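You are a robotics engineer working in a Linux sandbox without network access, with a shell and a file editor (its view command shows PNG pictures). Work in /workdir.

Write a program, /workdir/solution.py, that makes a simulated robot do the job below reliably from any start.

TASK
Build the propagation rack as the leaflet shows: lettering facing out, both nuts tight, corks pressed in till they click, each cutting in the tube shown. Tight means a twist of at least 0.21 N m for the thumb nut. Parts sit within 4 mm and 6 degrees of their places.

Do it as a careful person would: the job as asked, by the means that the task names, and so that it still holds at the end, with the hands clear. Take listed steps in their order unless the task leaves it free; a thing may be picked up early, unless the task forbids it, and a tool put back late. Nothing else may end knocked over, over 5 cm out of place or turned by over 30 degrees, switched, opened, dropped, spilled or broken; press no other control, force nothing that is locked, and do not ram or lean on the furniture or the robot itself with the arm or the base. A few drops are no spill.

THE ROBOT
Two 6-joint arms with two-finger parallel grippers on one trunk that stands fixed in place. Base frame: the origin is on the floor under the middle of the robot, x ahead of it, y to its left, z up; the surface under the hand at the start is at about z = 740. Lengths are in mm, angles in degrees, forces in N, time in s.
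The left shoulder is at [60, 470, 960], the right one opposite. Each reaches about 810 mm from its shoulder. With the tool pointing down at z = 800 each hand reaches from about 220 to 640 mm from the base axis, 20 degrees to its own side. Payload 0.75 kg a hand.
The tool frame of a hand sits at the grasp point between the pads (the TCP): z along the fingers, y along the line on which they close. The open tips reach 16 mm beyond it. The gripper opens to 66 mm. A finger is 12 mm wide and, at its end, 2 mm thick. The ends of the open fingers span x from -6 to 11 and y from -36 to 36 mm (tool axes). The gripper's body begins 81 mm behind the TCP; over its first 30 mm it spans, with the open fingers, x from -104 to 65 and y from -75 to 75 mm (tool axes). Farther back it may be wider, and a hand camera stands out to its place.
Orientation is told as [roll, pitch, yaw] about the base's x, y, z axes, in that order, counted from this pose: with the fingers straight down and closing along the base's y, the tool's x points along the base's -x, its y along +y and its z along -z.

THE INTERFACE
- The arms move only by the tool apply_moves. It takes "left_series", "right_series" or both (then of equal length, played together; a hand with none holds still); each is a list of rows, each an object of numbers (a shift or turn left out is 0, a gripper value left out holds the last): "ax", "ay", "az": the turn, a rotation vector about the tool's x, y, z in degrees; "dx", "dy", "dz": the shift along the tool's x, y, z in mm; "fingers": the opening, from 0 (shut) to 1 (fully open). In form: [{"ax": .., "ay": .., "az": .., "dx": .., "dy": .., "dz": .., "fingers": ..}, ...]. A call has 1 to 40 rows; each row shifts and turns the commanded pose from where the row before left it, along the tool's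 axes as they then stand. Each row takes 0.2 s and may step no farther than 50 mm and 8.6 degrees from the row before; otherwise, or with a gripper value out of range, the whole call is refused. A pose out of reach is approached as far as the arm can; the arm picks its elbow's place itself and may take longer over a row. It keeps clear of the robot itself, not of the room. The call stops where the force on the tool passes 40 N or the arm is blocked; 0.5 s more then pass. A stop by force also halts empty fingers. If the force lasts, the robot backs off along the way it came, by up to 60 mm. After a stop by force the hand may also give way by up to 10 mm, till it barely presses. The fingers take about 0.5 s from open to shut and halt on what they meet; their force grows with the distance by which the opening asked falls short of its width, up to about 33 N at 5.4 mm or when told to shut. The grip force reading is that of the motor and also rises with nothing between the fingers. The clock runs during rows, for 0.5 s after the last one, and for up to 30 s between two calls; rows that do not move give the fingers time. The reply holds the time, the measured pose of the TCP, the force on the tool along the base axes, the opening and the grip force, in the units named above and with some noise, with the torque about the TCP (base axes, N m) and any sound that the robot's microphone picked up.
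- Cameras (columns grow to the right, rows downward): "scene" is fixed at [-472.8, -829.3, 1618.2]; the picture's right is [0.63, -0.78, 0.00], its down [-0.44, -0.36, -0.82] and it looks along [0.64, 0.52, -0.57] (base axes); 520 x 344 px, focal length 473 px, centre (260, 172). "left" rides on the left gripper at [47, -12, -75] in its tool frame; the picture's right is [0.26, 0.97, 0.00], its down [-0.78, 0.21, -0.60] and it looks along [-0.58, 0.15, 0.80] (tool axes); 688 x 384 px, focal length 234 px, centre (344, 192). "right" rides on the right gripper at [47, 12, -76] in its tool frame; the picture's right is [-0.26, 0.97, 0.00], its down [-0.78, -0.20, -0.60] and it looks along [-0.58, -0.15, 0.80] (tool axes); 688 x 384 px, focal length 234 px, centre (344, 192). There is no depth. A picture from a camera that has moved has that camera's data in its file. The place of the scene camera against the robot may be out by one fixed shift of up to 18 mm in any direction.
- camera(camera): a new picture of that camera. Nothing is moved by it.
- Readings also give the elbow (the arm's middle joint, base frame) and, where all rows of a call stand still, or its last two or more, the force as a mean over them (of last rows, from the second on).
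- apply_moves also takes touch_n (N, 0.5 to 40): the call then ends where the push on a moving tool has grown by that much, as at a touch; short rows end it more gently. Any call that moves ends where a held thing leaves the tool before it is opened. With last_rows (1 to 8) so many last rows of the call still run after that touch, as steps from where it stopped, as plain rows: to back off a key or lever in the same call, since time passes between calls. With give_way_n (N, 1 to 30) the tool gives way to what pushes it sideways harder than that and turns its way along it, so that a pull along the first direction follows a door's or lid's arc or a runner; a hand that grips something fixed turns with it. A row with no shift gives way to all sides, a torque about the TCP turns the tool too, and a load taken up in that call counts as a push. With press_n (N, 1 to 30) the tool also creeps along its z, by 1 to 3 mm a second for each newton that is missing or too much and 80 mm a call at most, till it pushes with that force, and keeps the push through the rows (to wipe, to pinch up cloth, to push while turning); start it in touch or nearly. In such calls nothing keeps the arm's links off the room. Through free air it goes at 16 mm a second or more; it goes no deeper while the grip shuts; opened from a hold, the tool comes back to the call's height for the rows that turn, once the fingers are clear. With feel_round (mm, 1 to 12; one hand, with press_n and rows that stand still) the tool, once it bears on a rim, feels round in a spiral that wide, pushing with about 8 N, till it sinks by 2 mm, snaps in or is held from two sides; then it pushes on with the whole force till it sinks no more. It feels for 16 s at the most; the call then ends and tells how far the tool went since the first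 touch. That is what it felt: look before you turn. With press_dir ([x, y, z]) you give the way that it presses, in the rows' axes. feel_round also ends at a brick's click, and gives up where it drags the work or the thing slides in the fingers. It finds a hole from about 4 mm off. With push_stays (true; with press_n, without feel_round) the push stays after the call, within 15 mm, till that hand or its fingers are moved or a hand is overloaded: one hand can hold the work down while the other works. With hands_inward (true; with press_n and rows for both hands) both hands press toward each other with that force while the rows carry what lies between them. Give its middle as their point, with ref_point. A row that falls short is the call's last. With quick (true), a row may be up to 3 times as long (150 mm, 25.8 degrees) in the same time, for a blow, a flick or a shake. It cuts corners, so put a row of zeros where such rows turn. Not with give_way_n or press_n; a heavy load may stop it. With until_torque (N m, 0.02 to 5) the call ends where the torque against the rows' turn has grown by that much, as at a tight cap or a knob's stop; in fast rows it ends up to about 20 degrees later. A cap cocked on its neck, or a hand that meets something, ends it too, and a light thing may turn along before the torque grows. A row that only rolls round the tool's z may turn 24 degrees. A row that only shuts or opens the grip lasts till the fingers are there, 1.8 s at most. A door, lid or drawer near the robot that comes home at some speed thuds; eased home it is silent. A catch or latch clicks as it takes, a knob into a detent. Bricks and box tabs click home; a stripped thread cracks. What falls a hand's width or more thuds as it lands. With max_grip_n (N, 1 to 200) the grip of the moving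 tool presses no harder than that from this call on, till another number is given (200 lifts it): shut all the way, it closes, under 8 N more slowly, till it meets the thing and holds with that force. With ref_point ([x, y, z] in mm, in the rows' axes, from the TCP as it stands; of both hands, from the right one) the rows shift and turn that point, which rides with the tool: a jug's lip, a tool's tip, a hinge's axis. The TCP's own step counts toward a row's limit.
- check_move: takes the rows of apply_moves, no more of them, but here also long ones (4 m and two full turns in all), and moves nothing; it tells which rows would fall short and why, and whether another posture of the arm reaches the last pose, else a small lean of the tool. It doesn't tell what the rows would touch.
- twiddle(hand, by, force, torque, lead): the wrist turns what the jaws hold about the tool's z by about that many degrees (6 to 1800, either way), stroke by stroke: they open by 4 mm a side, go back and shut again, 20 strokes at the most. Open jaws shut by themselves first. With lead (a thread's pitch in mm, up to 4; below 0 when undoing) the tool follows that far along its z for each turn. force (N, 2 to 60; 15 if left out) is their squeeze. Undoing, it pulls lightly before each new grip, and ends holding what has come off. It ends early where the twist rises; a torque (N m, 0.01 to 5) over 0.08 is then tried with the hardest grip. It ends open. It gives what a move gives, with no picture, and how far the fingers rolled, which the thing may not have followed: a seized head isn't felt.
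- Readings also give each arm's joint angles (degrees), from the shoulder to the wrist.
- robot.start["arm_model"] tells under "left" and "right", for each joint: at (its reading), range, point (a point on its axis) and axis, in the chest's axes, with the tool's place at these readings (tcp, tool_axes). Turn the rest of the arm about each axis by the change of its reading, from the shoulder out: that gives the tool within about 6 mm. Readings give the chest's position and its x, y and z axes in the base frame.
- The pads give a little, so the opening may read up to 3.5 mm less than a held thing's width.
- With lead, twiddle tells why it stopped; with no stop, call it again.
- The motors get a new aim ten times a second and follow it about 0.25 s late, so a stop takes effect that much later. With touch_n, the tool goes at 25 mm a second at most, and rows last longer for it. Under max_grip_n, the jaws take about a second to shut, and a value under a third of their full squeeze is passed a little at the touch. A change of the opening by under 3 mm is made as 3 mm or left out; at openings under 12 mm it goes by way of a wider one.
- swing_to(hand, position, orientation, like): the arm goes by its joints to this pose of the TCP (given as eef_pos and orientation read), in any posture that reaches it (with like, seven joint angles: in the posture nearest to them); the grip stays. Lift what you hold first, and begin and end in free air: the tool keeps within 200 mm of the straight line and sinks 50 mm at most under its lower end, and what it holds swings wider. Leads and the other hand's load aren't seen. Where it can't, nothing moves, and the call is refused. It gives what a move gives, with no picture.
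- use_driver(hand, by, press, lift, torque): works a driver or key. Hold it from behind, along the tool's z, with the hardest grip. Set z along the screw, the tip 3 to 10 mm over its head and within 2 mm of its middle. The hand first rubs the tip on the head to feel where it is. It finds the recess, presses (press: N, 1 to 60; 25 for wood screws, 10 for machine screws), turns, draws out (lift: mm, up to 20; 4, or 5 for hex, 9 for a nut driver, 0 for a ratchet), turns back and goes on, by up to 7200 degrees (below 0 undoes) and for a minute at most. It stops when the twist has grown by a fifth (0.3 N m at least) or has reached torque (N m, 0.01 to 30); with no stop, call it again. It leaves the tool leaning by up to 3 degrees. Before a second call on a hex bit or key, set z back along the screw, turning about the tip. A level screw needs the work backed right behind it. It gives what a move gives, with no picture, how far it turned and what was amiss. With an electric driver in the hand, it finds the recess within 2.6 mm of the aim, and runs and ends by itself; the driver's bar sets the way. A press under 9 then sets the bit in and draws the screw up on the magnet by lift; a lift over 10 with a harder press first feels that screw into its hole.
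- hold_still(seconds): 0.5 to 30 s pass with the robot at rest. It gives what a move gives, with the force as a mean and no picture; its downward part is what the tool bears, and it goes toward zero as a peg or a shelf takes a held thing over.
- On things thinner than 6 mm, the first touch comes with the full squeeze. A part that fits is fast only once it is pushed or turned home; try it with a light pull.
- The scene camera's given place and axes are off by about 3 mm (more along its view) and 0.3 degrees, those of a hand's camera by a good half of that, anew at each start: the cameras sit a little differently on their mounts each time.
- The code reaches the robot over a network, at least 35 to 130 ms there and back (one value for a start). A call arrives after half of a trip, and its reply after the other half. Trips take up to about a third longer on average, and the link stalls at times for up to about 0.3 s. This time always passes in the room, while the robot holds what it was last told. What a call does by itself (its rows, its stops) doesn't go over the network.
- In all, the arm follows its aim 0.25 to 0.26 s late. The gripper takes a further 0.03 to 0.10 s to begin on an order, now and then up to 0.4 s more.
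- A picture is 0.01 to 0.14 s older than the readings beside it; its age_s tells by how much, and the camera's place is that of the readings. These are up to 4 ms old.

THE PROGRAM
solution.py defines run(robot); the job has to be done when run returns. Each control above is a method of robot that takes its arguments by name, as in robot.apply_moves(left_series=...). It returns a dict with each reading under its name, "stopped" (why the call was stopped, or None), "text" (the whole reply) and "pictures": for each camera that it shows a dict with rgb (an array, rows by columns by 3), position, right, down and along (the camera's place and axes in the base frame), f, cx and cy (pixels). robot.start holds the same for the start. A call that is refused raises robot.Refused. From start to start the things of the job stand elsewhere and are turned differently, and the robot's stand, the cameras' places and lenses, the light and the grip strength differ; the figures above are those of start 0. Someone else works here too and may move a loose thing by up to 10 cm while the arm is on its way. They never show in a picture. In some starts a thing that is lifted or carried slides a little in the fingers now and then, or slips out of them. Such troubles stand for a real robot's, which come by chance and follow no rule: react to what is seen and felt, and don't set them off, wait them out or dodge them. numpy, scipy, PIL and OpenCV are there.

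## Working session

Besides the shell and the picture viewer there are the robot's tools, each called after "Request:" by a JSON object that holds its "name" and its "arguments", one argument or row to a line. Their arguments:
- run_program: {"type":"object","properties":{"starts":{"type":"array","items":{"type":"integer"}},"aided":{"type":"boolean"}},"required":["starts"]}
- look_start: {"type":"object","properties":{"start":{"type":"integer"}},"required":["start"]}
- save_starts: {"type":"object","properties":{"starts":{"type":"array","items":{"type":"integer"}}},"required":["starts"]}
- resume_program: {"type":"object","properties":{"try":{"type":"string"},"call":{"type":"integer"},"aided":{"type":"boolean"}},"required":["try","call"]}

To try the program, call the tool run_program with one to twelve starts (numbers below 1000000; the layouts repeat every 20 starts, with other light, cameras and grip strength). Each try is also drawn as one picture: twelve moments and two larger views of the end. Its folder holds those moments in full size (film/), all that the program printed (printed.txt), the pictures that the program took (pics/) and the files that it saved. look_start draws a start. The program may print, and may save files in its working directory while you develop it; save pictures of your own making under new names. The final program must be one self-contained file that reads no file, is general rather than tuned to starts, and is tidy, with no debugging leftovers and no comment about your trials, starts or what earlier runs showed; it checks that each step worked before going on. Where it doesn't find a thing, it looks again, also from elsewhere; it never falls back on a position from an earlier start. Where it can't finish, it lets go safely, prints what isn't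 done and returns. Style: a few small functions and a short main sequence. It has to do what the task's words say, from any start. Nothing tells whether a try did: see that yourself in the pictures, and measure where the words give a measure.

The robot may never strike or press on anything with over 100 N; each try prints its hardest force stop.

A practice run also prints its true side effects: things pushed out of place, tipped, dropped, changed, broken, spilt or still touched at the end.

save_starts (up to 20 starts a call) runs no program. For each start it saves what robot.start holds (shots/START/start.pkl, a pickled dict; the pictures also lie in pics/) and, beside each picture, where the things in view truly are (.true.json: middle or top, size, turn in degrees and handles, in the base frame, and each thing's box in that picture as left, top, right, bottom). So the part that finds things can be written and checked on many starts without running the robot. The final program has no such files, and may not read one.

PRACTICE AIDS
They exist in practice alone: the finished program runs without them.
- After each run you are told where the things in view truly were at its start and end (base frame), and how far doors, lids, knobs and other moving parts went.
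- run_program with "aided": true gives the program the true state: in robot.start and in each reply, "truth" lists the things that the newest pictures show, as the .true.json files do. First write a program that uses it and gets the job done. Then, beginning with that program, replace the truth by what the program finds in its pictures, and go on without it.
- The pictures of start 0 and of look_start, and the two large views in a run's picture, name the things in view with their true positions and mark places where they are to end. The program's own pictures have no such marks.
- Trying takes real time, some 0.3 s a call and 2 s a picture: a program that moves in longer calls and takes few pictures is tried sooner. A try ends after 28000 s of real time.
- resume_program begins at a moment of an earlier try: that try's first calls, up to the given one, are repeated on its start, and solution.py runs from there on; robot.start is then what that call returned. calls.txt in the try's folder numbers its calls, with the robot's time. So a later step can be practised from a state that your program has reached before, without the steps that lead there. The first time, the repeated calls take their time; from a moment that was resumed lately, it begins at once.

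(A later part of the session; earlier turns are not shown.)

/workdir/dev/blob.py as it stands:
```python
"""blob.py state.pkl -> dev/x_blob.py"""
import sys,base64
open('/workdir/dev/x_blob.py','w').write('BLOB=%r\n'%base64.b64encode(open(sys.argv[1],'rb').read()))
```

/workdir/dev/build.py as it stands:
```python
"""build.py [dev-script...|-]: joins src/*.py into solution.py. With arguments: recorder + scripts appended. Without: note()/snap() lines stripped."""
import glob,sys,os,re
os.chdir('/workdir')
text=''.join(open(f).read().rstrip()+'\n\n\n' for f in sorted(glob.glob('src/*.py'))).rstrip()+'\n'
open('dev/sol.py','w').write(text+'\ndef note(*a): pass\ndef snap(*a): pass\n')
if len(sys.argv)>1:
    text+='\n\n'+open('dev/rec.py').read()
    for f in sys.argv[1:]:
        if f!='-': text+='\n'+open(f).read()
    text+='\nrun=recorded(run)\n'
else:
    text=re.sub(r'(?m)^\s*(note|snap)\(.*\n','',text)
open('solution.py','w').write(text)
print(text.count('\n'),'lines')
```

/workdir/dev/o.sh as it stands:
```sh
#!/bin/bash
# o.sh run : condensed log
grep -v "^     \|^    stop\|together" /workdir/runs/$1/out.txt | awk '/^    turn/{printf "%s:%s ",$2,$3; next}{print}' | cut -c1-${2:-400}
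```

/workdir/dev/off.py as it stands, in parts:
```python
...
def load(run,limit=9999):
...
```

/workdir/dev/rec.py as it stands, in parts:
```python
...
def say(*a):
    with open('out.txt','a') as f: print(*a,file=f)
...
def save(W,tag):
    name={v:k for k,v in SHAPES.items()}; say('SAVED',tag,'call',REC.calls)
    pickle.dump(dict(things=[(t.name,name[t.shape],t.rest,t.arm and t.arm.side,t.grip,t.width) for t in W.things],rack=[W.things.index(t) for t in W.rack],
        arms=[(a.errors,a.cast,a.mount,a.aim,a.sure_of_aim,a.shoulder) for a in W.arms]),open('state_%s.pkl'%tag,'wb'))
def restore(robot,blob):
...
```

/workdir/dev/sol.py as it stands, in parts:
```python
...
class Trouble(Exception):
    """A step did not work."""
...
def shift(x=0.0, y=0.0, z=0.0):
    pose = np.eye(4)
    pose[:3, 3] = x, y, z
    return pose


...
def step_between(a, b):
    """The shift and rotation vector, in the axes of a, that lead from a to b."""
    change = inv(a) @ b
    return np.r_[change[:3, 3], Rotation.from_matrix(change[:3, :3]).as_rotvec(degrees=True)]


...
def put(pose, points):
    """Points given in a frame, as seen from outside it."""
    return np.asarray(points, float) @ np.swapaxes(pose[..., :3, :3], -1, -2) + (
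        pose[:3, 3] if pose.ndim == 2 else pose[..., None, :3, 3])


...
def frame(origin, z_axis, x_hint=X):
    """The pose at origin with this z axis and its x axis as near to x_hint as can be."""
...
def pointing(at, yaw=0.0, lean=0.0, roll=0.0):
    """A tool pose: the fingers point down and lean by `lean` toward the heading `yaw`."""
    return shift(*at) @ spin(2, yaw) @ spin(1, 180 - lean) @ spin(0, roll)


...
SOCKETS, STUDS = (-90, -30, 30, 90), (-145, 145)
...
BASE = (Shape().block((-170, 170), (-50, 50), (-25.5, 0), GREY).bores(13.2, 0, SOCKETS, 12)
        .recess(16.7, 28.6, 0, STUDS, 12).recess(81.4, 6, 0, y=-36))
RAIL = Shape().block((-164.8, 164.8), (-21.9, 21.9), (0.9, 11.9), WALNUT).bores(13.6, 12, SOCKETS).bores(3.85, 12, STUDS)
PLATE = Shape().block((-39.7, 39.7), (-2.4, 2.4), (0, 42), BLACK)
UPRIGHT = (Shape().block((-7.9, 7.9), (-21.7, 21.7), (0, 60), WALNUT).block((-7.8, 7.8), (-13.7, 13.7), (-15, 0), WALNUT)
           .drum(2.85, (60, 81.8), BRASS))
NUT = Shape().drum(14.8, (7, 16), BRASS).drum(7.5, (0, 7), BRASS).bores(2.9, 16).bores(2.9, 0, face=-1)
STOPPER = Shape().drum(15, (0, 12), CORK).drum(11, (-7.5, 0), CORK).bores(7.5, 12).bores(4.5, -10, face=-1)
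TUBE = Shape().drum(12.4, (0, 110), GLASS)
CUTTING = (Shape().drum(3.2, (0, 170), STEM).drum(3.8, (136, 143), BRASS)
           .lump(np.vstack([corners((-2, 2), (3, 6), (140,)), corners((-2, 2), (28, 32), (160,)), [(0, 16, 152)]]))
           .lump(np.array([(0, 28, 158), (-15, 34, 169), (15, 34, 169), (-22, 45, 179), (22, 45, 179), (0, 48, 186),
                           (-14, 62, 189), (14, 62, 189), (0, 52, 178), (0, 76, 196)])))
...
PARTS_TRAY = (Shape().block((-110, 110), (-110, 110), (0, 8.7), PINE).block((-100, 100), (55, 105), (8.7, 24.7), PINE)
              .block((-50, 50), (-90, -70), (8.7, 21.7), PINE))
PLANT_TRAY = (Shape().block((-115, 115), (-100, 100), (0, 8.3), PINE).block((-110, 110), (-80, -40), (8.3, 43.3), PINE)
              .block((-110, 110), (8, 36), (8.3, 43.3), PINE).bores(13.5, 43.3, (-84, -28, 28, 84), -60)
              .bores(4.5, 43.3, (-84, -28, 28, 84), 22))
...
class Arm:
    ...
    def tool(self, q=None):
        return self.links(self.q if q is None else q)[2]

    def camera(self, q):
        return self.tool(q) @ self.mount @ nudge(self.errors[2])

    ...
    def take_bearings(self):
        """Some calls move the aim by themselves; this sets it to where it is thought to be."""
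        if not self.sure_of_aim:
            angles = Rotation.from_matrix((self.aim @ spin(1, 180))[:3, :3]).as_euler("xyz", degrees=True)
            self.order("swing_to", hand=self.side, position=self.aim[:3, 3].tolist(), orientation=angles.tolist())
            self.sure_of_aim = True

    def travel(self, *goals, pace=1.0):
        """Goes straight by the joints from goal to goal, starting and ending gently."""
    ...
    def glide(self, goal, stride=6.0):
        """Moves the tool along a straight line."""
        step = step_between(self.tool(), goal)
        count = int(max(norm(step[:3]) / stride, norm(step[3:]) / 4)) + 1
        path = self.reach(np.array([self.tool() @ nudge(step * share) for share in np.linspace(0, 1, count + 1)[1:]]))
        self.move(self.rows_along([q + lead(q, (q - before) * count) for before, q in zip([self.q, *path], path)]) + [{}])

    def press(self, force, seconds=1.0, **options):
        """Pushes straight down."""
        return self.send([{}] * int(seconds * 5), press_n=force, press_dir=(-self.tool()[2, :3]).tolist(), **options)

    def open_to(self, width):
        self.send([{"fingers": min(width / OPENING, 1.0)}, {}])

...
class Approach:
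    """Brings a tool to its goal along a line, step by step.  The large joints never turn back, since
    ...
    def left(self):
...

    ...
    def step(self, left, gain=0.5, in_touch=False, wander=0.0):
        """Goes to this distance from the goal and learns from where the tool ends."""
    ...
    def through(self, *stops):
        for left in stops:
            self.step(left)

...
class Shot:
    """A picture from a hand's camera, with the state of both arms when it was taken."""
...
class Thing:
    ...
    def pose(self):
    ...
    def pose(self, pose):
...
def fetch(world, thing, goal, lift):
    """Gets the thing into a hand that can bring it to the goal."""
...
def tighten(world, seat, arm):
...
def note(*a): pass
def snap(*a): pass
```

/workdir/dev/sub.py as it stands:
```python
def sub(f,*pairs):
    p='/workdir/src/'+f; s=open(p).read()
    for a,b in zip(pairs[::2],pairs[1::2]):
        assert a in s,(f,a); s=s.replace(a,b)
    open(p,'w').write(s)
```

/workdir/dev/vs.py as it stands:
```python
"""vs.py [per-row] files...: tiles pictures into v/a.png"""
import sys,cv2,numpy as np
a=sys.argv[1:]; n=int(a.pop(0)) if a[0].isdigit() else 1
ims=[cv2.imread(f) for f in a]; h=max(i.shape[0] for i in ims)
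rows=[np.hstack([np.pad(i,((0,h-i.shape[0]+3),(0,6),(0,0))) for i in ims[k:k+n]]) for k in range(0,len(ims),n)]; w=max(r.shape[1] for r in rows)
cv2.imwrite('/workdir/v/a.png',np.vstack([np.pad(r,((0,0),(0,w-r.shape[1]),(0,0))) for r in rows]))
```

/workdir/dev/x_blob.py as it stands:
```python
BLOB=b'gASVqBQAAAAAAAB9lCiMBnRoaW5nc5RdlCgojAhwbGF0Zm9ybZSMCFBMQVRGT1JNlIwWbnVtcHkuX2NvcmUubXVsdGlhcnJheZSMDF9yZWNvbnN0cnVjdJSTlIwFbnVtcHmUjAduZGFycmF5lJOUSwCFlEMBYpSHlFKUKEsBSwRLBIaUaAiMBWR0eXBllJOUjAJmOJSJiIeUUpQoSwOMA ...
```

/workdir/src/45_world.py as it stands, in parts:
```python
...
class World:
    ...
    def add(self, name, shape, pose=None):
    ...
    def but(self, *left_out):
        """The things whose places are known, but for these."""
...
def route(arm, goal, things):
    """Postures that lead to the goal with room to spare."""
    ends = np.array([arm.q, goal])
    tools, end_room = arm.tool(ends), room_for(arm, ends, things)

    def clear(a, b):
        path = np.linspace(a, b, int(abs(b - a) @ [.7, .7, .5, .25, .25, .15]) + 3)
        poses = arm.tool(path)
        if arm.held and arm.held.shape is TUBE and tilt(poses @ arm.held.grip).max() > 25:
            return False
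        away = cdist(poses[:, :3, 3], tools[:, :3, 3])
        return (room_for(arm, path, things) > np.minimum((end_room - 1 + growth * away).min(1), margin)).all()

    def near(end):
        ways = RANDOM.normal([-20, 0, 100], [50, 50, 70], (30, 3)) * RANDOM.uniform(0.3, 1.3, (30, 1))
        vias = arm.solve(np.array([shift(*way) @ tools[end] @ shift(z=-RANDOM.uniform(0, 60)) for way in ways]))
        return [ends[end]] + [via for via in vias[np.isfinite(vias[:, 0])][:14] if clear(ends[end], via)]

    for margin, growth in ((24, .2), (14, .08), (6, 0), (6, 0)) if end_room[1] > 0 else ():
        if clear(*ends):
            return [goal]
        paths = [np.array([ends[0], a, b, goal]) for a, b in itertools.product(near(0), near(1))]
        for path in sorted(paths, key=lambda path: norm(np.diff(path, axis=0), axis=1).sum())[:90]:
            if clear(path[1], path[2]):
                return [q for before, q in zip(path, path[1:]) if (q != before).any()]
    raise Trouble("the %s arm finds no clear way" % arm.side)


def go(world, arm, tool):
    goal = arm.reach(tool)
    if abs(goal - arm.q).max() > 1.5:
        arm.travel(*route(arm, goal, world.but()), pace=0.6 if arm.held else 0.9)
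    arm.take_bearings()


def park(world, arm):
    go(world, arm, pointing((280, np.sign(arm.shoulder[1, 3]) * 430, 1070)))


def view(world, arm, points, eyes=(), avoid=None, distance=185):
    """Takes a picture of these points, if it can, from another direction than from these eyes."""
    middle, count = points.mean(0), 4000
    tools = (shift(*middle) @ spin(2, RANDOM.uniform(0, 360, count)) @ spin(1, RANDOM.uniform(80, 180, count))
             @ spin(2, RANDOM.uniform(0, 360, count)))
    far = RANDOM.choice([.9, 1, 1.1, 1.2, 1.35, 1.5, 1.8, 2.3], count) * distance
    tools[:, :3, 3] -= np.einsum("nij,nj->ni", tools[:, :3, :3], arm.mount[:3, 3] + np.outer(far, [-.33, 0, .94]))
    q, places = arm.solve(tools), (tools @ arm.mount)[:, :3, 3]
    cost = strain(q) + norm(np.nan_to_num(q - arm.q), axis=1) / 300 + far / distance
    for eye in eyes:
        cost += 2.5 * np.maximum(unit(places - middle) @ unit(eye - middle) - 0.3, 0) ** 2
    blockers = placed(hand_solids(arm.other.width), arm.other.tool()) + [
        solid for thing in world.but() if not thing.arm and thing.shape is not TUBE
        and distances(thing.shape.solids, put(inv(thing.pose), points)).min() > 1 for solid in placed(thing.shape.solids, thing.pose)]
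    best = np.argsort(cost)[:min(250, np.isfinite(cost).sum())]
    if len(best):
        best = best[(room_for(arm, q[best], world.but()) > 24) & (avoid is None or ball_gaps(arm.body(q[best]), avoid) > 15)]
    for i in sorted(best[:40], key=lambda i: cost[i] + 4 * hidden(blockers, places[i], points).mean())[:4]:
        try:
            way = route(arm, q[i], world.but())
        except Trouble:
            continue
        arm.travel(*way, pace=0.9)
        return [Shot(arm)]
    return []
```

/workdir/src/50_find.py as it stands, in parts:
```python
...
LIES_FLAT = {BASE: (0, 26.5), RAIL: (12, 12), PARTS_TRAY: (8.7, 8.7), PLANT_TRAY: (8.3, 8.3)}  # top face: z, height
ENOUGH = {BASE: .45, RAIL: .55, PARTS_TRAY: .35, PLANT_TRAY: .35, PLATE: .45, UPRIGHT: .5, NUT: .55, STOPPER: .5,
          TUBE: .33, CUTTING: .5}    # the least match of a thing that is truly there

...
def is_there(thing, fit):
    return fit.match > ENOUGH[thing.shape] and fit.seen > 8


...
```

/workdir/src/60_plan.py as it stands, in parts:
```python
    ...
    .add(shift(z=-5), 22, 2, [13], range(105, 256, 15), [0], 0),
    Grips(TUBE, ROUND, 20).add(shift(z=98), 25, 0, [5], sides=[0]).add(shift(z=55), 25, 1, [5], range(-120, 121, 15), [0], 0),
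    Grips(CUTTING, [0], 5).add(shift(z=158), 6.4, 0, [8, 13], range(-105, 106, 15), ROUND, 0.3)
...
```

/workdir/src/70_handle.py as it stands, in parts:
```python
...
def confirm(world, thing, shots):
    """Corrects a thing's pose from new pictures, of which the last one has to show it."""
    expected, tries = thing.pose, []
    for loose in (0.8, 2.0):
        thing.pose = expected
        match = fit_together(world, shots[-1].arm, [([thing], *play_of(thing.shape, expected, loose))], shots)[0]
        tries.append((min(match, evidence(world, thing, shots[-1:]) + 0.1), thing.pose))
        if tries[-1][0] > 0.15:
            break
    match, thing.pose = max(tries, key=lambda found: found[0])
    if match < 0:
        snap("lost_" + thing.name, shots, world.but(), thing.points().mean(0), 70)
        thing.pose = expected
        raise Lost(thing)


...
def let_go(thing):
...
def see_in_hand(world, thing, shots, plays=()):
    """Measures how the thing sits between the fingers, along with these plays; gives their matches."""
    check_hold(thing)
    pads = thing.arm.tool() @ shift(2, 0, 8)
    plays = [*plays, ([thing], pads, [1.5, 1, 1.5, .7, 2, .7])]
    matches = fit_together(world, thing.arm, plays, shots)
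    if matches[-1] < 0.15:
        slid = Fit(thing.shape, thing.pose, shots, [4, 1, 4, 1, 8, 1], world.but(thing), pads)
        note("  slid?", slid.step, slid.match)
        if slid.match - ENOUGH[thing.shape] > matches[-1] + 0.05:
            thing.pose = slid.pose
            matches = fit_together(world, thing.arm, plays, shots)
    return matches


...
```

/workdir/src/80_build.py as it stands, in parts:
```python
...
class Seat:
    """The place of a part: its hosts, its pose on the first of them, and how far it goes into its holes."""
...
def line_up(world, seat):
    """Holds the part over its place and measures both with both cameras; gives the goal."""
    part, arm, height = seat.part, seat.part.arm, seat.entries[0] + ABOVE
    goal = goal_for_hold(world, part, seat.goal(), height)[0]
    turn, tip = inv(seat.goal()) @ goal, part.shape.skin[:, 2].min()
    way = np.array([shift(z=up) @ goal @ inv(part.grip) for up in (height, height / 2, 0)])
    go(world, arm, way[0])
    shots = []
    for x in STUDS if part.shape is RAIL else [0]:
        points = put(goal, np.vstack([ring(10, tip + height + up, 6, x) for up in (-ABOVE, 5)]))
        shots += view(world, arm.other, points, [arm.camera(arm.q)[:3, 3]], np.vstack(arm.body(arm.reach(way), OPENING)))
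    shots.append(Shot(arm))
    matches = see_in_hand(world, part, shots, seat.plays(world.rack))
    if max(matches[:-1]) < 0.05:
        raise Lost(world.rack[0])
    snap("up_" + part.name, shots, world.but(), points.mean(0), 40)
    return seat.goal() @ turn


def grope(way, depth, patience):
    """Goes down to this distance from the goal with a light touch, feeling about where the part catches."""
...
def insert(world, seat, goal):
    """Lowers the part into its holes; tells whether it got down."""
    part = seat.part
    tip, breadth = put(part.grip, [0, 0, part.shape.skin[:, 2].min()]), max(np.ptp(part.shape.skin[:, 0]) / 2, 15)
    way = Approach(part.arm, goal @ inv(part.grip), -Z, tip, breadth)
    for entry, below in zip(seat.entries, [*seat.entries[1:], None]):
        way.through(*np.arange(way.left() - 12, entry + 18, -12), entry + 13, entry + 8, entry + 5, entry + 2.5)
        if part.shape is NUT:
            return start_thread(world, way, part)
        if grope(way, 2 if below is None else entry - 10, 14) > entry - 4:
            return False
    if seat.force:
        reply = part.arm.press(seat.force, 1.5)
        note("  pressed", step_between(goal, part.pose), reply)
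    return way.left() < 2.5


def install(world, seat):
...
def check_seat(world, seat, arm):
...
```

View /workdir/v/a.png

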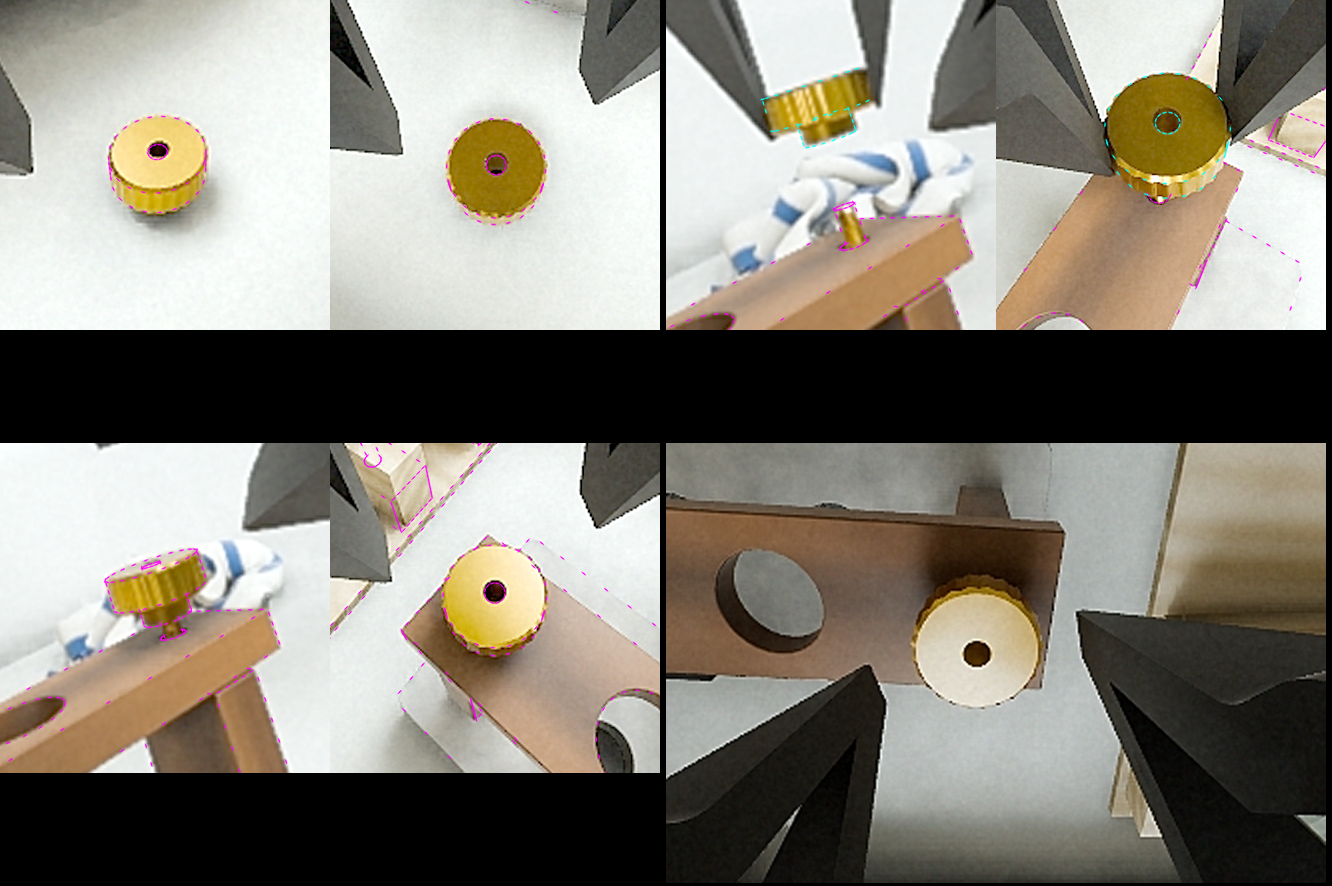

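```bash
cd /workdir; export OMP_NUM_THREADS=1 OPENBLAS_NUM_THREADS=1; cd dev; python3 - <<'E'
from sub import sub
sub('50_find.py','''ENOUGH = {BASE: .45, RAIL: .55, PARTS_TRAY: .35, PLANT_TRAY: .35, PLATE: .45, UPRIGHT: .5, NUT: .55, STOPPER: .5,
          TUBE: .33, CUTTING: .5}    # the least match of a thing that is truly there''',
'''ENOUGH = {BASE: .36, RAIL: .42, PARTS_TRAY: .23, PLANT_TRAY: .23, PLATE: .35, UPRIGHT: .38, NUT: .38, STOPPER: .38,
          TUBE: .25, CUTTING: .36}    # the least match of a thing that is where it is expected
CLEARLY = 0.25     # so much more leaves no doubt''',"fit.match > ENOUGH[thing.shape] and","fit.match > ENOUGH[thing.shape] + CLEARLY / 2 and")
sub('70_handle.py','tries[-1][0] > 0.15','tries[-1][0] > CLEARLY','matches[-1] < 0.15','matches[-1] < CLEARLY')
sub('80_build.py','max(matches[:-1]) < 0.05','max(matches[:-1]) < CLEARLY / 2')
E
cd ..; python3 dev/blob.py runs/026_start7/state_n7.pkl; cat > dev/x_t.py <<'E'
def truth(*names):
    T={}
    for c in('left','right','scene'):
        for t in REC.camera(camera=c).get('truth',[]):
            if any(n in t['name'] for n in names) and t['centre'][2]>795 and t['centre'][1]>-300: T[tuple(t['centre'])]=(t['name'],t['centre'],t['yaw'],t['tilt'])
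    say('TRUTH',list(T.values()))
E
cat > dev/x_2.py <<'E'
def run(robot):
    W=restore(robot,BLOB); N=lambda n:[t for t in W.things if t.name==n]; base=N('base')[0]
    ups=sorted(N('upright'),key=lambda t:-t.pose[1,3])
    seat=Seat(N('nut')[1],[ups[1]],(0,0,78),[4],0)
    tighten(W,seat,W.arms[1]); truth('nut','upright','rail'); save(W,'%d'%len(W.rack))
    for x,t in zip(SOCKETS,N('tube')):
        seat=Seat(t,[base],(x,12,-13),[85,13],0)
        arm=install(W,seat); let_go(t); check_seat(W,seat,arm); truth('tube'); save(W,'%d'%len(W.rack))
E
python3 dev/build.py dev/x_blob.py dev/x_t.py dev/x_2.py; tail -8 runs/026_start7/calls.txt; grep -c . runs/026_start7/calls.txt
```

```text
1651 lines
517 952.3 s camera
518 952.6 s camera
519 952.7 s camera
520 952.8 s camera
521 961.4 s apply_moves
522 965.5 s apply_moves
523 966.6 s hold_still
524 966.6 s camera
524
```

Request:
{"name": "resume_program", "arguments": {
  "try": "026_start7",
  "call": 520,
  "aided": true
}}

```text
start 7: the program ran to its end; ended at 1690 s after 397 calls; force stops 0; side effects: pr tube3 is still touched; picture: runs/027_start7/film.png
truly, at the start (base frame, mm): rack base middle [397.0, -58.0, 753.0], turned -93.0 degrees; rack rail middle [271.0, -88.0, 746.0], turned -85.0 degrees; name plate middle [285.0, 255.0, 770.0], turned -90.0 degrees; rack upright middle [445.0, 305.0, 798.0], turned -90.0 degrees; rack upright middle [445.0, 205.0, 798.0], turned -90.0 degrees; rooting tube middle [279.0, -320.0, 804.0], turned -88.0 degrees; green cutting middle [403.0, -427.0, 845.0], turned -88.0 degrees; rooting tube middle [281.0, -376.0, 804.0], turned -88.0 degrees; pink cutting middle [399.0, -315.0, 845.0], turned -88.0 degrees; rooting tube middle [283.0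, -432.0, 804.0], turned -88.0 degrees; white cutting middle [405.0, -483.0, 845.0], turned -88.0 degrees; rooting tube middle [286.0, -488.0, 804.0], turned -88.0 degrees; purple cutting middle [401.0, -371.0, 845.0], turned -88.0 degrees; thumb nut middle [380.0, 262.0, 757.0], turned 93.0 degrees; thumb nut middle [393.0, 182.0, 757.0], turned -102.0 degrees; bored cork middle [335.0, 336.0, 760.0], turned -90.0 degrees
truly, at the end (base frame, mm): rack base middle [397.0, -58.0, 753.0], turned -93.0 degrees; rack rail middle [409.0, -59.0, 833.0], turned -92.0 degrees; name plate middle [361.0, -57.0, 772.0], turned -93.0 degrees; rack upright middle [415.0, 86.0, 800.0], turned -94.0 degrees; rack upright middle [402.0, -204.0, 800.0], turned -94.0 degrees; rooting tube middle [413.0, 31.0, 806.0], turned -3.0 degrees; green cutting middle [406.0, -427.0, 845.0], turned -87.0 degrees; rooting tube middle [411.0, -29.0, 806.0], turned -17.0 degrees; pink cutting middle [400.0, -316.0, 845.0], turned -87.0 degrees; rooting tube middle [407.0, -87.0, 806.0], turned 103.0 degrees; white cutting middle [408.0, -483.0, 845.0], turned -87.0 degrees; rooting tube middle [405.0, -150.0, 912.0], turned 158.0 degrees; purple cutting middle [403.0, -372.0, 845.0], turned -87.0 degrees; thumb nut middle [415.0, 86.0, 847.0], turned -165.0 degrees; thumb nut middle [402.0, -204.0, 847.0], turned 0.0 degrees; bored cork middle [335.0, 336.0, 760.0], turned -90.0 degrees
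 in run
    arm=install(W,seat); let_go(t); check_seat(W,seat,arm); truth('tube'); save(W,'%d'%len(W.rack))
  File "solution.py", line 1462, in install
    goal = line_up(world, seat)
  File "solution.py", line 1417, in line_up
    go(world, arm, way[0])
    ~~^^^^^^^^^^^^^^^^^^^^
  File "solution.py", line 867, in go
    arm.travel(*route(arm, goal, world.but()), pace=0.6 if arm.held else 0.9)
                ~~~~~^^^^^^^^^^^^^^^^^^^^^^^^
  File "solution.py", line 861, in route
    raise Trouble("the %s arm finds no clear way" % arm.side)
<run_path>.Trouble: the right arm finds no clear way
```

```bash
cd /workdir; dev/o.sh 027_start7 | grep -v "^stroke\|^[0-9]*:.*stroke"; python3 dev/vs.py 2 $(ls runs/027_start7/snap/* | head -8)
```

```text
4:0.14 8:0.13 12:0.14 16:0.15 20:0.15 24:0.12 28:0.16 32:0.17 36:0.28 37:0.36 38:0.4 TRUTH [('rack rail', [409.0, -59.0, 833.0], -92.0, 0), ('rack upright', [415.0, 86.0, 801.0], -95.0, 0), ('rack upright', [402.0, -204.0, 801.0], -95.0, 0), ('thumb nut', [415.0, 87.0, 847.0], -165.0, 0), ('thumb nut', [402.0, -204.0, 847.0], 0.0, 0)]
SAVED 7 call 170
  plan tube 2.8 inf
take tube right lean 45.14 width 25.0
  shut [-0.98 -0.11  0.17 -0.32 -0.49 -0.15] 22.9
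  worked 74.86 0
  worked 2.27 14
SEATED tube [ 0.24 -0.05 -1.07 -0.04  0.32 -0.65]
TRUTH [('rooting tube', [413.0, 31.0, 806.0], -3.0, 0)]
SAVED 8 call 236
  plan tube 2.83 inf
take tube right lean 45.1 width 25.0
  shut [-0.16 -0.65 -1.11 -0.37 -0.49 -0.06] 24.0
  worked 73.65 0
  worked 1.45 0
SEATED tube [ 0.31  0.16 -1.2  -0.24  0.68 -0.05]
TRUTH [('rooting tube', [413.0, 31.0, 806.0], -3.0, 0), ('rooting tube', [411.0, -29.0, 806.0], -17.0, 0)]
SAVED 9 call 286
  plan tube 2.89 inf
take tube right lean 45.18 width 25.0
  shut [ 0.6  -0.4   0.97 -0.57 -0.45  0.18] 24.0
  worked 72.41 0
  worked -0.16 0
SEATED tube [ 0.32 -0.43 -1.24  0.56  0.22 -0.15]
TRUTH [('rooting tube', [413.0, 31.0, 806.0], -3.0, 0), ('rooting tube', [411.0, -29.0, 806.0], -17.0, 0), ('rooting tube', [407.0, -87.0, 806.0], 103.0, 0)]
SAVED 10 call 334
  plan tube 2.8 inf
take tube right lean 45.2 width 25.0
  shut [0.16 0.12 0.07 0.69 1.32 0.12] 23.1
  worked 74.56 0
  worked 2.53 14
Traceback (most recent call last):
  File "solution.py", line 1592, in outer
    try: run(REC)
  File "solution.py", line 1649, in run
    arm=install(W,seat); let_go(t); check_seat(W,seat,arm); truth('tube'); save(W,'%d'%len(W.rack))
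  File "solution.py", line 1462, in install
    goal = line_up(world, seat)
  File "solution.py", line 1417, in line_up
    go(world, arm, way[0])
    ~~^^^^^^^^^^^^^^^^^^^^
  File "solution.py", line 867, in go
    arm.travel(*route(arm, goal, world.but()), pace=0.6 if arm.held else 0.9)
  File "solution.py", line 861, in route
    raise Trouble("the %s arm finds no clear way" % arm.side)
<run_path>.Trouble: the right arm finds no clear way

cpu 48.7 calls 397
```

View /workdir/v/a.png

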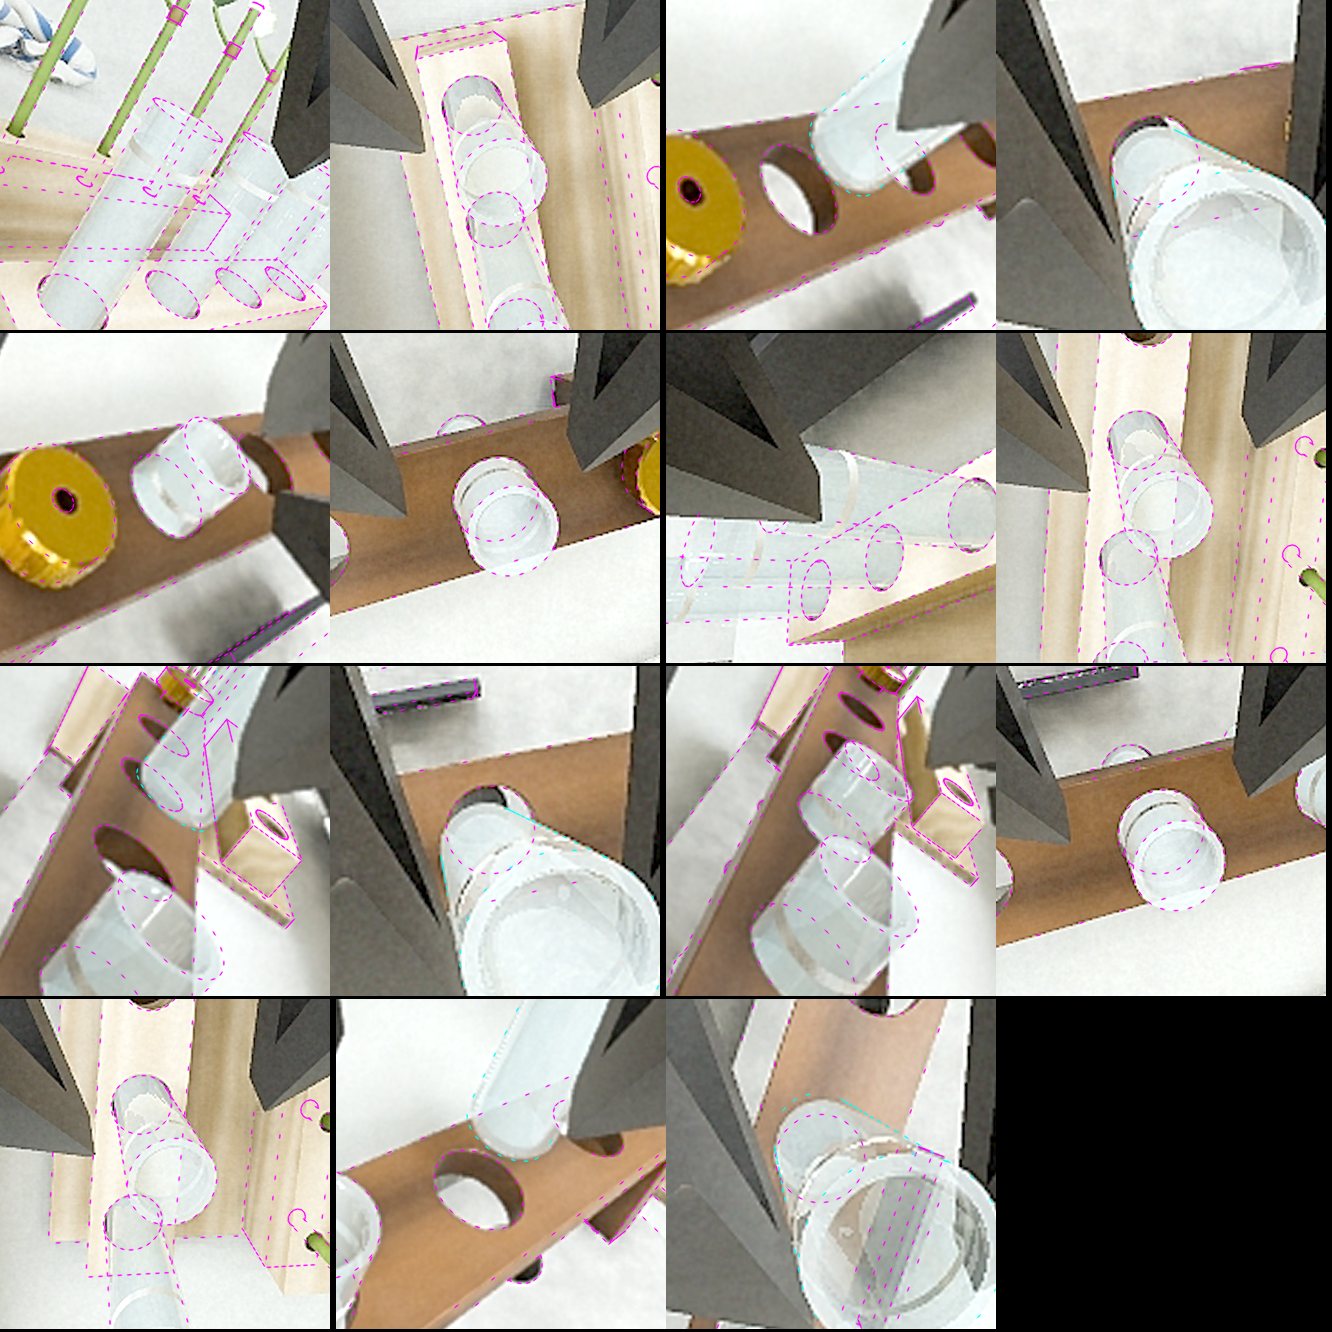

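```bash
cd /workdir; export OMP_NUM_THREADS=1 OPENBLAS_NUM_THREADS=1; cd dev; python3 - <<'E'
from sub import sub
sub('60_plan.py','.add(shift(z=98), 25, 0, [5], sides=[0])','.add(shift(z=101), 25, 0, [9], sides=[0])')
sub('45_world.py','''    if abs(goal - arm.q).max() > 1.5:
        arm.travel(*route(arm, goal, world.but()), pace=0.6 if arm.held else 0.9)
    arm.take_bearings()
''','''    if abs(goal - arm.q).max() > 1.5:
        way = route(arm, goal, world.but())
        if not way and not arm.other.held and may_ask:
            park(world, arm.other, False)
            way = route(arm, goal, world.but())
        if not way:
            raise Trouble("the %s arm finds no clear way" % arm.side)
        arm.travel(*way, pace=0.6 if arm.held else 0.9)
    arm.take_bearings()
''','def go(world, arm, tool):\n','def go(world, arm, tool, may_ask=True):\n    """Moves an arm round all things; it may ask the other arm to make room."""\n',
'''def park(world, arm):
    go(world, arm, pointing((280, np.sign(arm.shoulder[1, 3]) * 430, 1070)))''','''def park(world, arm, may_ask=True):
    go(world, arm, pointing((280, np.sign(arm.shoulder[1, 3]) * 430, 1070)), may_ask)''',
'''                return [q for before, q in zip(path, path[1:]) if (q != before).any()]
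    raise Trouble("the %s arm finds no clear way" % arm.side)''','''                return [q for before, q in zip(path, path[1:]) if (q != before).any()]
    return []''','"""Postures that lead to the goal with room to spare."""','"""Postures that lead to the goal with room to spare; none if there is no way."""',
'''        try:
            way = route(arm, q[i], world.but())
        except Trouble:
            continue
        arm.travel(*way, pace=0.9)
        return [Shot(arm)]''','''        way = route(arm, q[i], world.but())
        if way:
            arm.travel(*way, pace=0.9)
            return [Shot(arm)]''')
sub('80_build.py',"if grope(way, 2 if below is None else entry - 10, 14) > entry - 4:","if grope(way, max(entry - 11, 2), 14) > entry - 4:",
"for entry, below in zip(seat.entries, [*seat.entries[1:], None]):","for entry in seat.entries:",
"    return way.left() < 2.5\n","    return way.left() < seat.entries[-1] / 3\n")
E
cd ..; python3 dev/blob.py runs/027_start7/state_10.pkl; cat > dev/x_2.py <<'E'
def run(robot):
    W=restore(robot,BLOB); N=lambda n:[t for t in W.things if t.name==n]; base=N('base')[0]
    for x,t in list(zip(SOCKETS,N('tube')))[3:]:
        seat=Seat(t,[base],(x,12,-15),[87,15],0)
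        arm=install(W,seat); let_go(t); check_seat(W,seat,arm); truth('tube'); save(W,'%d'%len(W.rack))
    seat=Seat(N('cork')[0],[N('tube')[0]],(0,0,110),[10.3],0); part=seat.part
    fetch(W,part,seat.goal(),30); arm=part.arm
    goal=line_up(W,seat)
    way=Approach(arm,goal@inv(part.grip),-Z,put(part.grip,[0,0,-10]),15)
    way.through(23,18,15,12.5); grope(way,2,4); truth('cork'); save(W,'c0')
    snap('on',[Shot(arm.other),Shot(arm)],W.but(),put(goal,[0,0,0]),30)
    for f in(6,12,18,24,30):
        r=arm.press(f,1.5); note('press',f,step_between(goal,part.pose),arm.width,r); truth('cork')
    snap('on',[Shot(arm.other),Shot(arm)],W.but(),put(goal,[0,0,0]),30)
    let_go(part); check_seat(W,seat,arm); truth('cork'); save(W,'%d'%len(W.rack))
E
python3 dev/build.py dev/x_blob.py dev/x_t.py dev/x_2.py
```

```text
1663 lines
```

Request:
{"name": "resume_program", "arguments": {
  "try": "027_start7",
  "call": 854,
  "aided": true
}}

```text
start 7: the program ran to its end; ended at 1761 s after 131 calls; force stops 0; side effects: none; picture: runs/028_start7/film.png
truly, at the start (base frame, mm): rack base middle [397.0, -58.0, 753.0], turned -93.0 degrees; rack rail middle [271.0, -88.0, 746.0], turned -85.0 degrees; name plate middle [285.0, 255.0, 770.0], turned -90.0 degrees; rack upright middle [445.0, 305.0, 798.0], turned -90.0 degrees; rack upright middle [445.0, 205.0, 798.0], turned -90.0 degrees; rooting tube middle [279.0, -320.0, 804.0], turned -88.0 degrees; green cutting middle [403.0, -427.0, 845.0], turned -88.0 degrees; rooting tube middle [281.0, -376.0, 804.0], turned -88.0 degrees; pink cutting middle [399.0, -315.0, 845.0], turned -88.0 degrees; rooting tube middle [283.0, -432.0, 804.0], turned -88.0 degrees; white cutting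 middle [405.0, -483.0, 845.0], turned -88.0 degrees; rooting tube middle [286.0, -488.0, 804.0], turned -88.0 degrees; purple cutting middle [401.0, -371.0, 845.0], turned -88.0 degrees; thumb nut middle [380.0, 262.0, 757.0], turned 93.0 degrees; thumb nut middle [393.0, 182.0, 757.0], turned -102.0 degrees; bored cork middle [335.0, 336.0, 760.0], turned -90.0 degrees
truly, at the end (base frame, mm): rack base middle [397.0, -58.0, 753.0], turned -93.0 degrees; rack rail middle [409.0, -59.0, 833.0], turned -92.0 degrees; name plate middle [361.0, -57.0, 772.0], turned -93.0 degrees; rack upright middle [415.0, 86.0, 800.0], turned -94.0 degrees; rack upright middle [402.0, -204.0, 800.0], turned -94.0 degrees; rooting tube middle [413.0, 31.0, 806.0], turned 5.0 degrees; green cutting middle [404.0, -427.0, 845.0], turned -88.0 degrees; rooting tube middle [411.0, -29.0, 806.0], turned -18.0 degrees; pink cutting middle [400.0, -315.0, 845.0], turned -88.0 degrees; rooting tube middle [408.0, -87.0, 806.0], turned 102.0 degrees; white cutting middle [406.0, -483.0, 845.0], turned -88.0 degrees; rooting tube middle [404.0, -148.0, 806.0], turned 28.0 degrees; purple cutting middle [402.0, -371.0, 845.0], turned -88.0 degrees; thumb nut middle [415.0, 86.0, 847.0], turned -165.0 degrees; thumb nut middle [402.0, -204.0, 847.0], turned 0.0 degrees; bored cork middle [414.0, 31.0, 863.0], turned -3.0 degrees
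```

```bash
cd /workdir; dev/o.sh 028_start7 | grep -v "^stroke\|^[0-9]*:.*stroke"; python3 dev/vs.py 2 $(ls runs/028_start7/snap/* | tail -5)
```

```text
  plan tube 1.5 inf
take tube right lean 0.26 width 25.0
  shut [-0.16  0.83 -0.05 -1.19  0.86 -0.27] 23.3
  worked 75.08 0
  worked 0.98 0
SEATED tube [ 0.12 -0.33  2.37  0.61  0.15 -0.34]
TRUTH [('rooting tube', [413.0, 31.0, 806.0], -3.0, 0), ('rooting tube', [411.0, -29.0, 806.0], -17.0, 0), ('rooting tube', [407.0, -87.0, 806.0], 102.0, 0), ('rooting tube', [404.0, -148.0, 806.0], 28.0, 1)]
SAVED 11 call 61
  plan cork 2.04 inf
take cork left lean 14.97 width 30.0
  shut [ 1.03  0.45  1.68 -0.3   1.11 -0.11] 27.9
  slid? [ 0.08  0.   -0.25 -0.02 -0.55 -0.01] 0.63
  worked 0.74 0
TRUTH [('bored cork', [413.0, 31.0, 863.0], -3.0, 1)]
SAVED c0 call 94
press 6 [ 1.25 -2.28  0.12 -0.47 -0.37  0.44] 27.9 |  t1742 F[ 1.39 -1.61  8.19] F[-2.85 -2.13  1.6 ]
TRUTH [('bored cork', [414.0, 29.0, 863.0], -2.0, 1)]
press 12 [ 3.76 -2.89 -0.51 -1.01 -0.81  0.62] 27.9 |  t1744 F[ 2.22 -2.07 12.71] F[-2.42 -1.97  1.42]
TRUTH [('bored cork', [416.0, 28.0, 863.0], -2.0, 2), ('bored cork', [417.0, 28.0, 863.0], -2.0, 2)]
press 18 [  2.3   -2.6  -18.46  -0.5   -0.45   0.37] 23.8 |  t1747 F[ 0.74 -0.38 12.34] F[-2.17 -1.6   1.57]
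TRUTH [('bored cork', [415.0, 30.0, 863.0], 0.0, 1)]
press 24 [  3.44  -4.02 -19.28  -1.24  -0.84   0.55] 24.0 |  t1749 F[-1.7   3.2  22.39] F[-2.06 -1.56  1.41]
TRUTH [('bored cork', [416.0, 29.0, 863.0], 0.0, 2)]
press 30 [  4.36  -4.67 -19.68  -1.65  -0.82   0.68] 24.0 |  t1751 F[-4.25  7.65 31.35] F[-1.78 -1.37  1.17]
TRUTH [('bored cork', [417.0, 28.0, 863.0], 0.0, 3)]
SEATED cork [0.38 0.99 0.6  0.09 0.2  0.7 ]
TRUTH [('bored cork', [414.0, 31.0, 863.0], -3.0, 0)]
SAVED 12 call 131
cpu 6.6 calls 131
```

View /workdir/v/a.png

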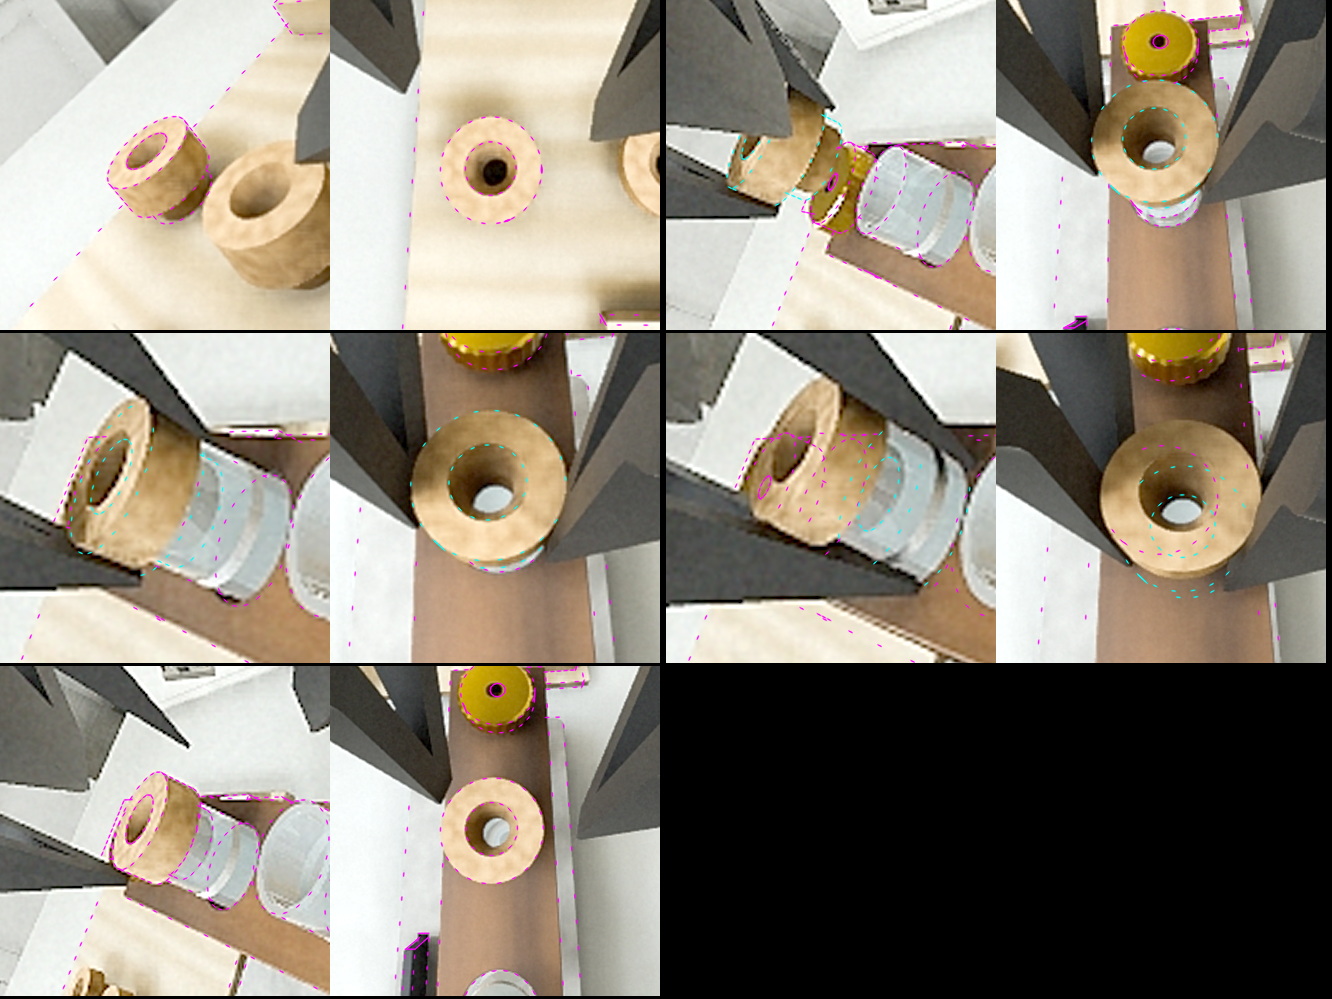

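```bash
cd /workdir; python3 - <<'E'
import pickle,glob,re,collections
C=collections.Counter()
for f in sorted(glob.glob('runs/0[12]*/rec.pkl')):
    L=pickle.load(open(f,'rb'))
    for i,(n,k,r) in enumerate(L):
        if isinstance(r,dict):
            for l in r.get('text','').split('\n'):
                if not re.match(r'(left|right|chest|time)',l) and n!='camera' and i: C[re.sub(r'[-\d.]+','#',l)[:150]]+=1
            if '028' in f and 85<i<125 and n!='camera': print(i,n,r['time'],r['left_eef_pos'],r['left_contact_force'],[k for k in r if not re.match('left|right|chest|time|text|stopped|pictures|truth',k)])
for k,v in C.items(): print(v,k)
import numpy as np
G=[]
for f in sorted(glob.glob('runs/0*/rec.pkl')):
    L=pickle.load(open(f,'rb')); g=[max(r.get('left_gripper_force',0),r.get('right_gripper_force',0)) for n,k,r in L if isinstance(r,dict)]
    if max(g)>15: print(f[5:16],max(g),end='; ')
E
```

```text
86 apply_moves 1730.6 [411.6, 30.1, 888.7] [-3.9, 3.4, 1.8] []
87 apply_moves 1731.9 [413.1, 29.4, 888.4] [1.9, -2.8, 2.6] []
88 apply_moves 1733.3 [413.2, 29.2, 884.7] [-1.3, 0.5, 2.6] []
89 apply_moves 1734.7 [413.1, 29.3, 882.1] [1.5, -1.9, 2.9] []
90 apply_moves 1736.0 [412.5, 30.2, 878.1] [2.5, -2.9, 2.6] []
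91 apply_moves 1737.4 [412.5, 30.4, 875.0] [0.4, -2.8, 2.5] []
95 hold_still 1738.6 [412.3, 30.3, 874.9] [-2.2, 2.3, 2.7] []
97 hold_still 1739.7 [412.2, 30.2, 874.8] [-2.2, 1.2, 2.9] []
99 apply_moves 1741.8 [413.8, 28.0, 874.4] [3.1, -3.7, 10.0] []
103 apply_moves 1743.9 [416.2, 27.4, 873.8] [3.5, -1.8, 14.5] []
107 apply_moves 1746.6 [414.9, 27.6, 855.8] [1.3, -1.9, 12.7] []
111 apply_moves 1748.7 [415.9, 26.3, 855.0] [-1.4, 2.6, 27.8] []
115 apply_moves 1750.8 [416.8, 25.7, 854.6] [-3.6, 6.3, 34.6] []
119 hold_still 1752.0 [416.8, 25.7, 854.6] [-6.3, 10.1, 33.1] []
121 hold_still 1753.2 [416.9, 25.7, 854.6] [-6.8, 9.4, 33.8] []
123 apply_moves 1755.5 [415.8, 26.6, 856.1] [-4.1, 4.2, 0.2] []
124 apply_moves 1758.1 [420.2, 43.7, 880.3] [10.6, -10.4, -2.4] []
19 the left tool went since the first touch: [#, #, #]
8 stopped in row # (left hand): it sank and bears again, or is held from two sides; the commanded pose is now the measured one
6 the right tool went since the first touch: [#, #, #]
18 stops so far: #, the hardest at # N
2 stopped in row # (left hand): the force on the tool passed its limit at # N (the readings are from after the stop); the commanded pose is now the meas
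1 stopped (right hand): the force on the tool passed its limit at # N (the readings are from after the stop); the commanded pose is now the measured one
1 stopped in row # (right hand): it sank and bears again, or is held from two sides; the commanded pose is now the measured one
4 fingers rolled: #
4 strokes: #
3 stopped: the arm has no room for the strokes
1 stopped: the grip shut on nothing
2 stopped in row # (left hand): the held thing left the tool; the commanded pose is now the measured one
012_start0/ 33.7; 012_start7/ 33.7; 014_start0/ 23.3; 014_start7/ 33.6; 015_start0/ 33.8; 015_start7/ 33.6; 016_start0/ 33.6; 016_start7/ 33.7; 017_start0/ 33.7; 017_start7/ 33.6; 018_start0/ 34.1; 018_start7/ 33.7; 020_start20 33.6; 020_start7/ 33.8; 021_start7/ 33.7; 022_start7/ 33.2; 023_start7/ 32.1; 024_start7/ 33.4; 025_start7/ 33.8; 026_start7/ 33.8; 027_start7/ 33.7; 028_start7/ 20.1; 
```

```bash
cd /workdir; export OMP_NUM_THREADS=1 OPENBLAS_NUM_THREADS=1; python3 dev/blob.py runs/028_start7/state_12.pkl; cat > dev/x_2.py <<'E'
def run(robot):
    W=restore(robot,BLOB); N=lambda n:[t for t in W.things if t.name==n]; base=N('base')[0]
    part=N('cork')[0]; arm=W.arms[0]
    top=put(part.pose,[0,0,12]); tool=frame(top,-Z,arm.tool()[:3,0])@shift(-2,0,-17)
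    arm.open_to(19); go(W,arm,shift(z=25)@tool)
    way=Approach(arm,tool,-Z,(2,0,17)); way.through(15,9,5,2); way.step(-2,.25,True)
    for f in(8,12,16,20,24,27,30):
        r=arm.press(f,1.5); note('press',f,step_between(tool,arm.tool()),arm.width,r); truth('cork')
    snap('on',[Shot(arm.other),Shot(arm)],W.but(),top,30)
    arm.glide(shift(z=30)@arm.tool()); truth('cork')
E
python3 dev/build.py dev/x_blob.py dev/x_t.py dev/x_2.py
```

```text
1658 lines
```

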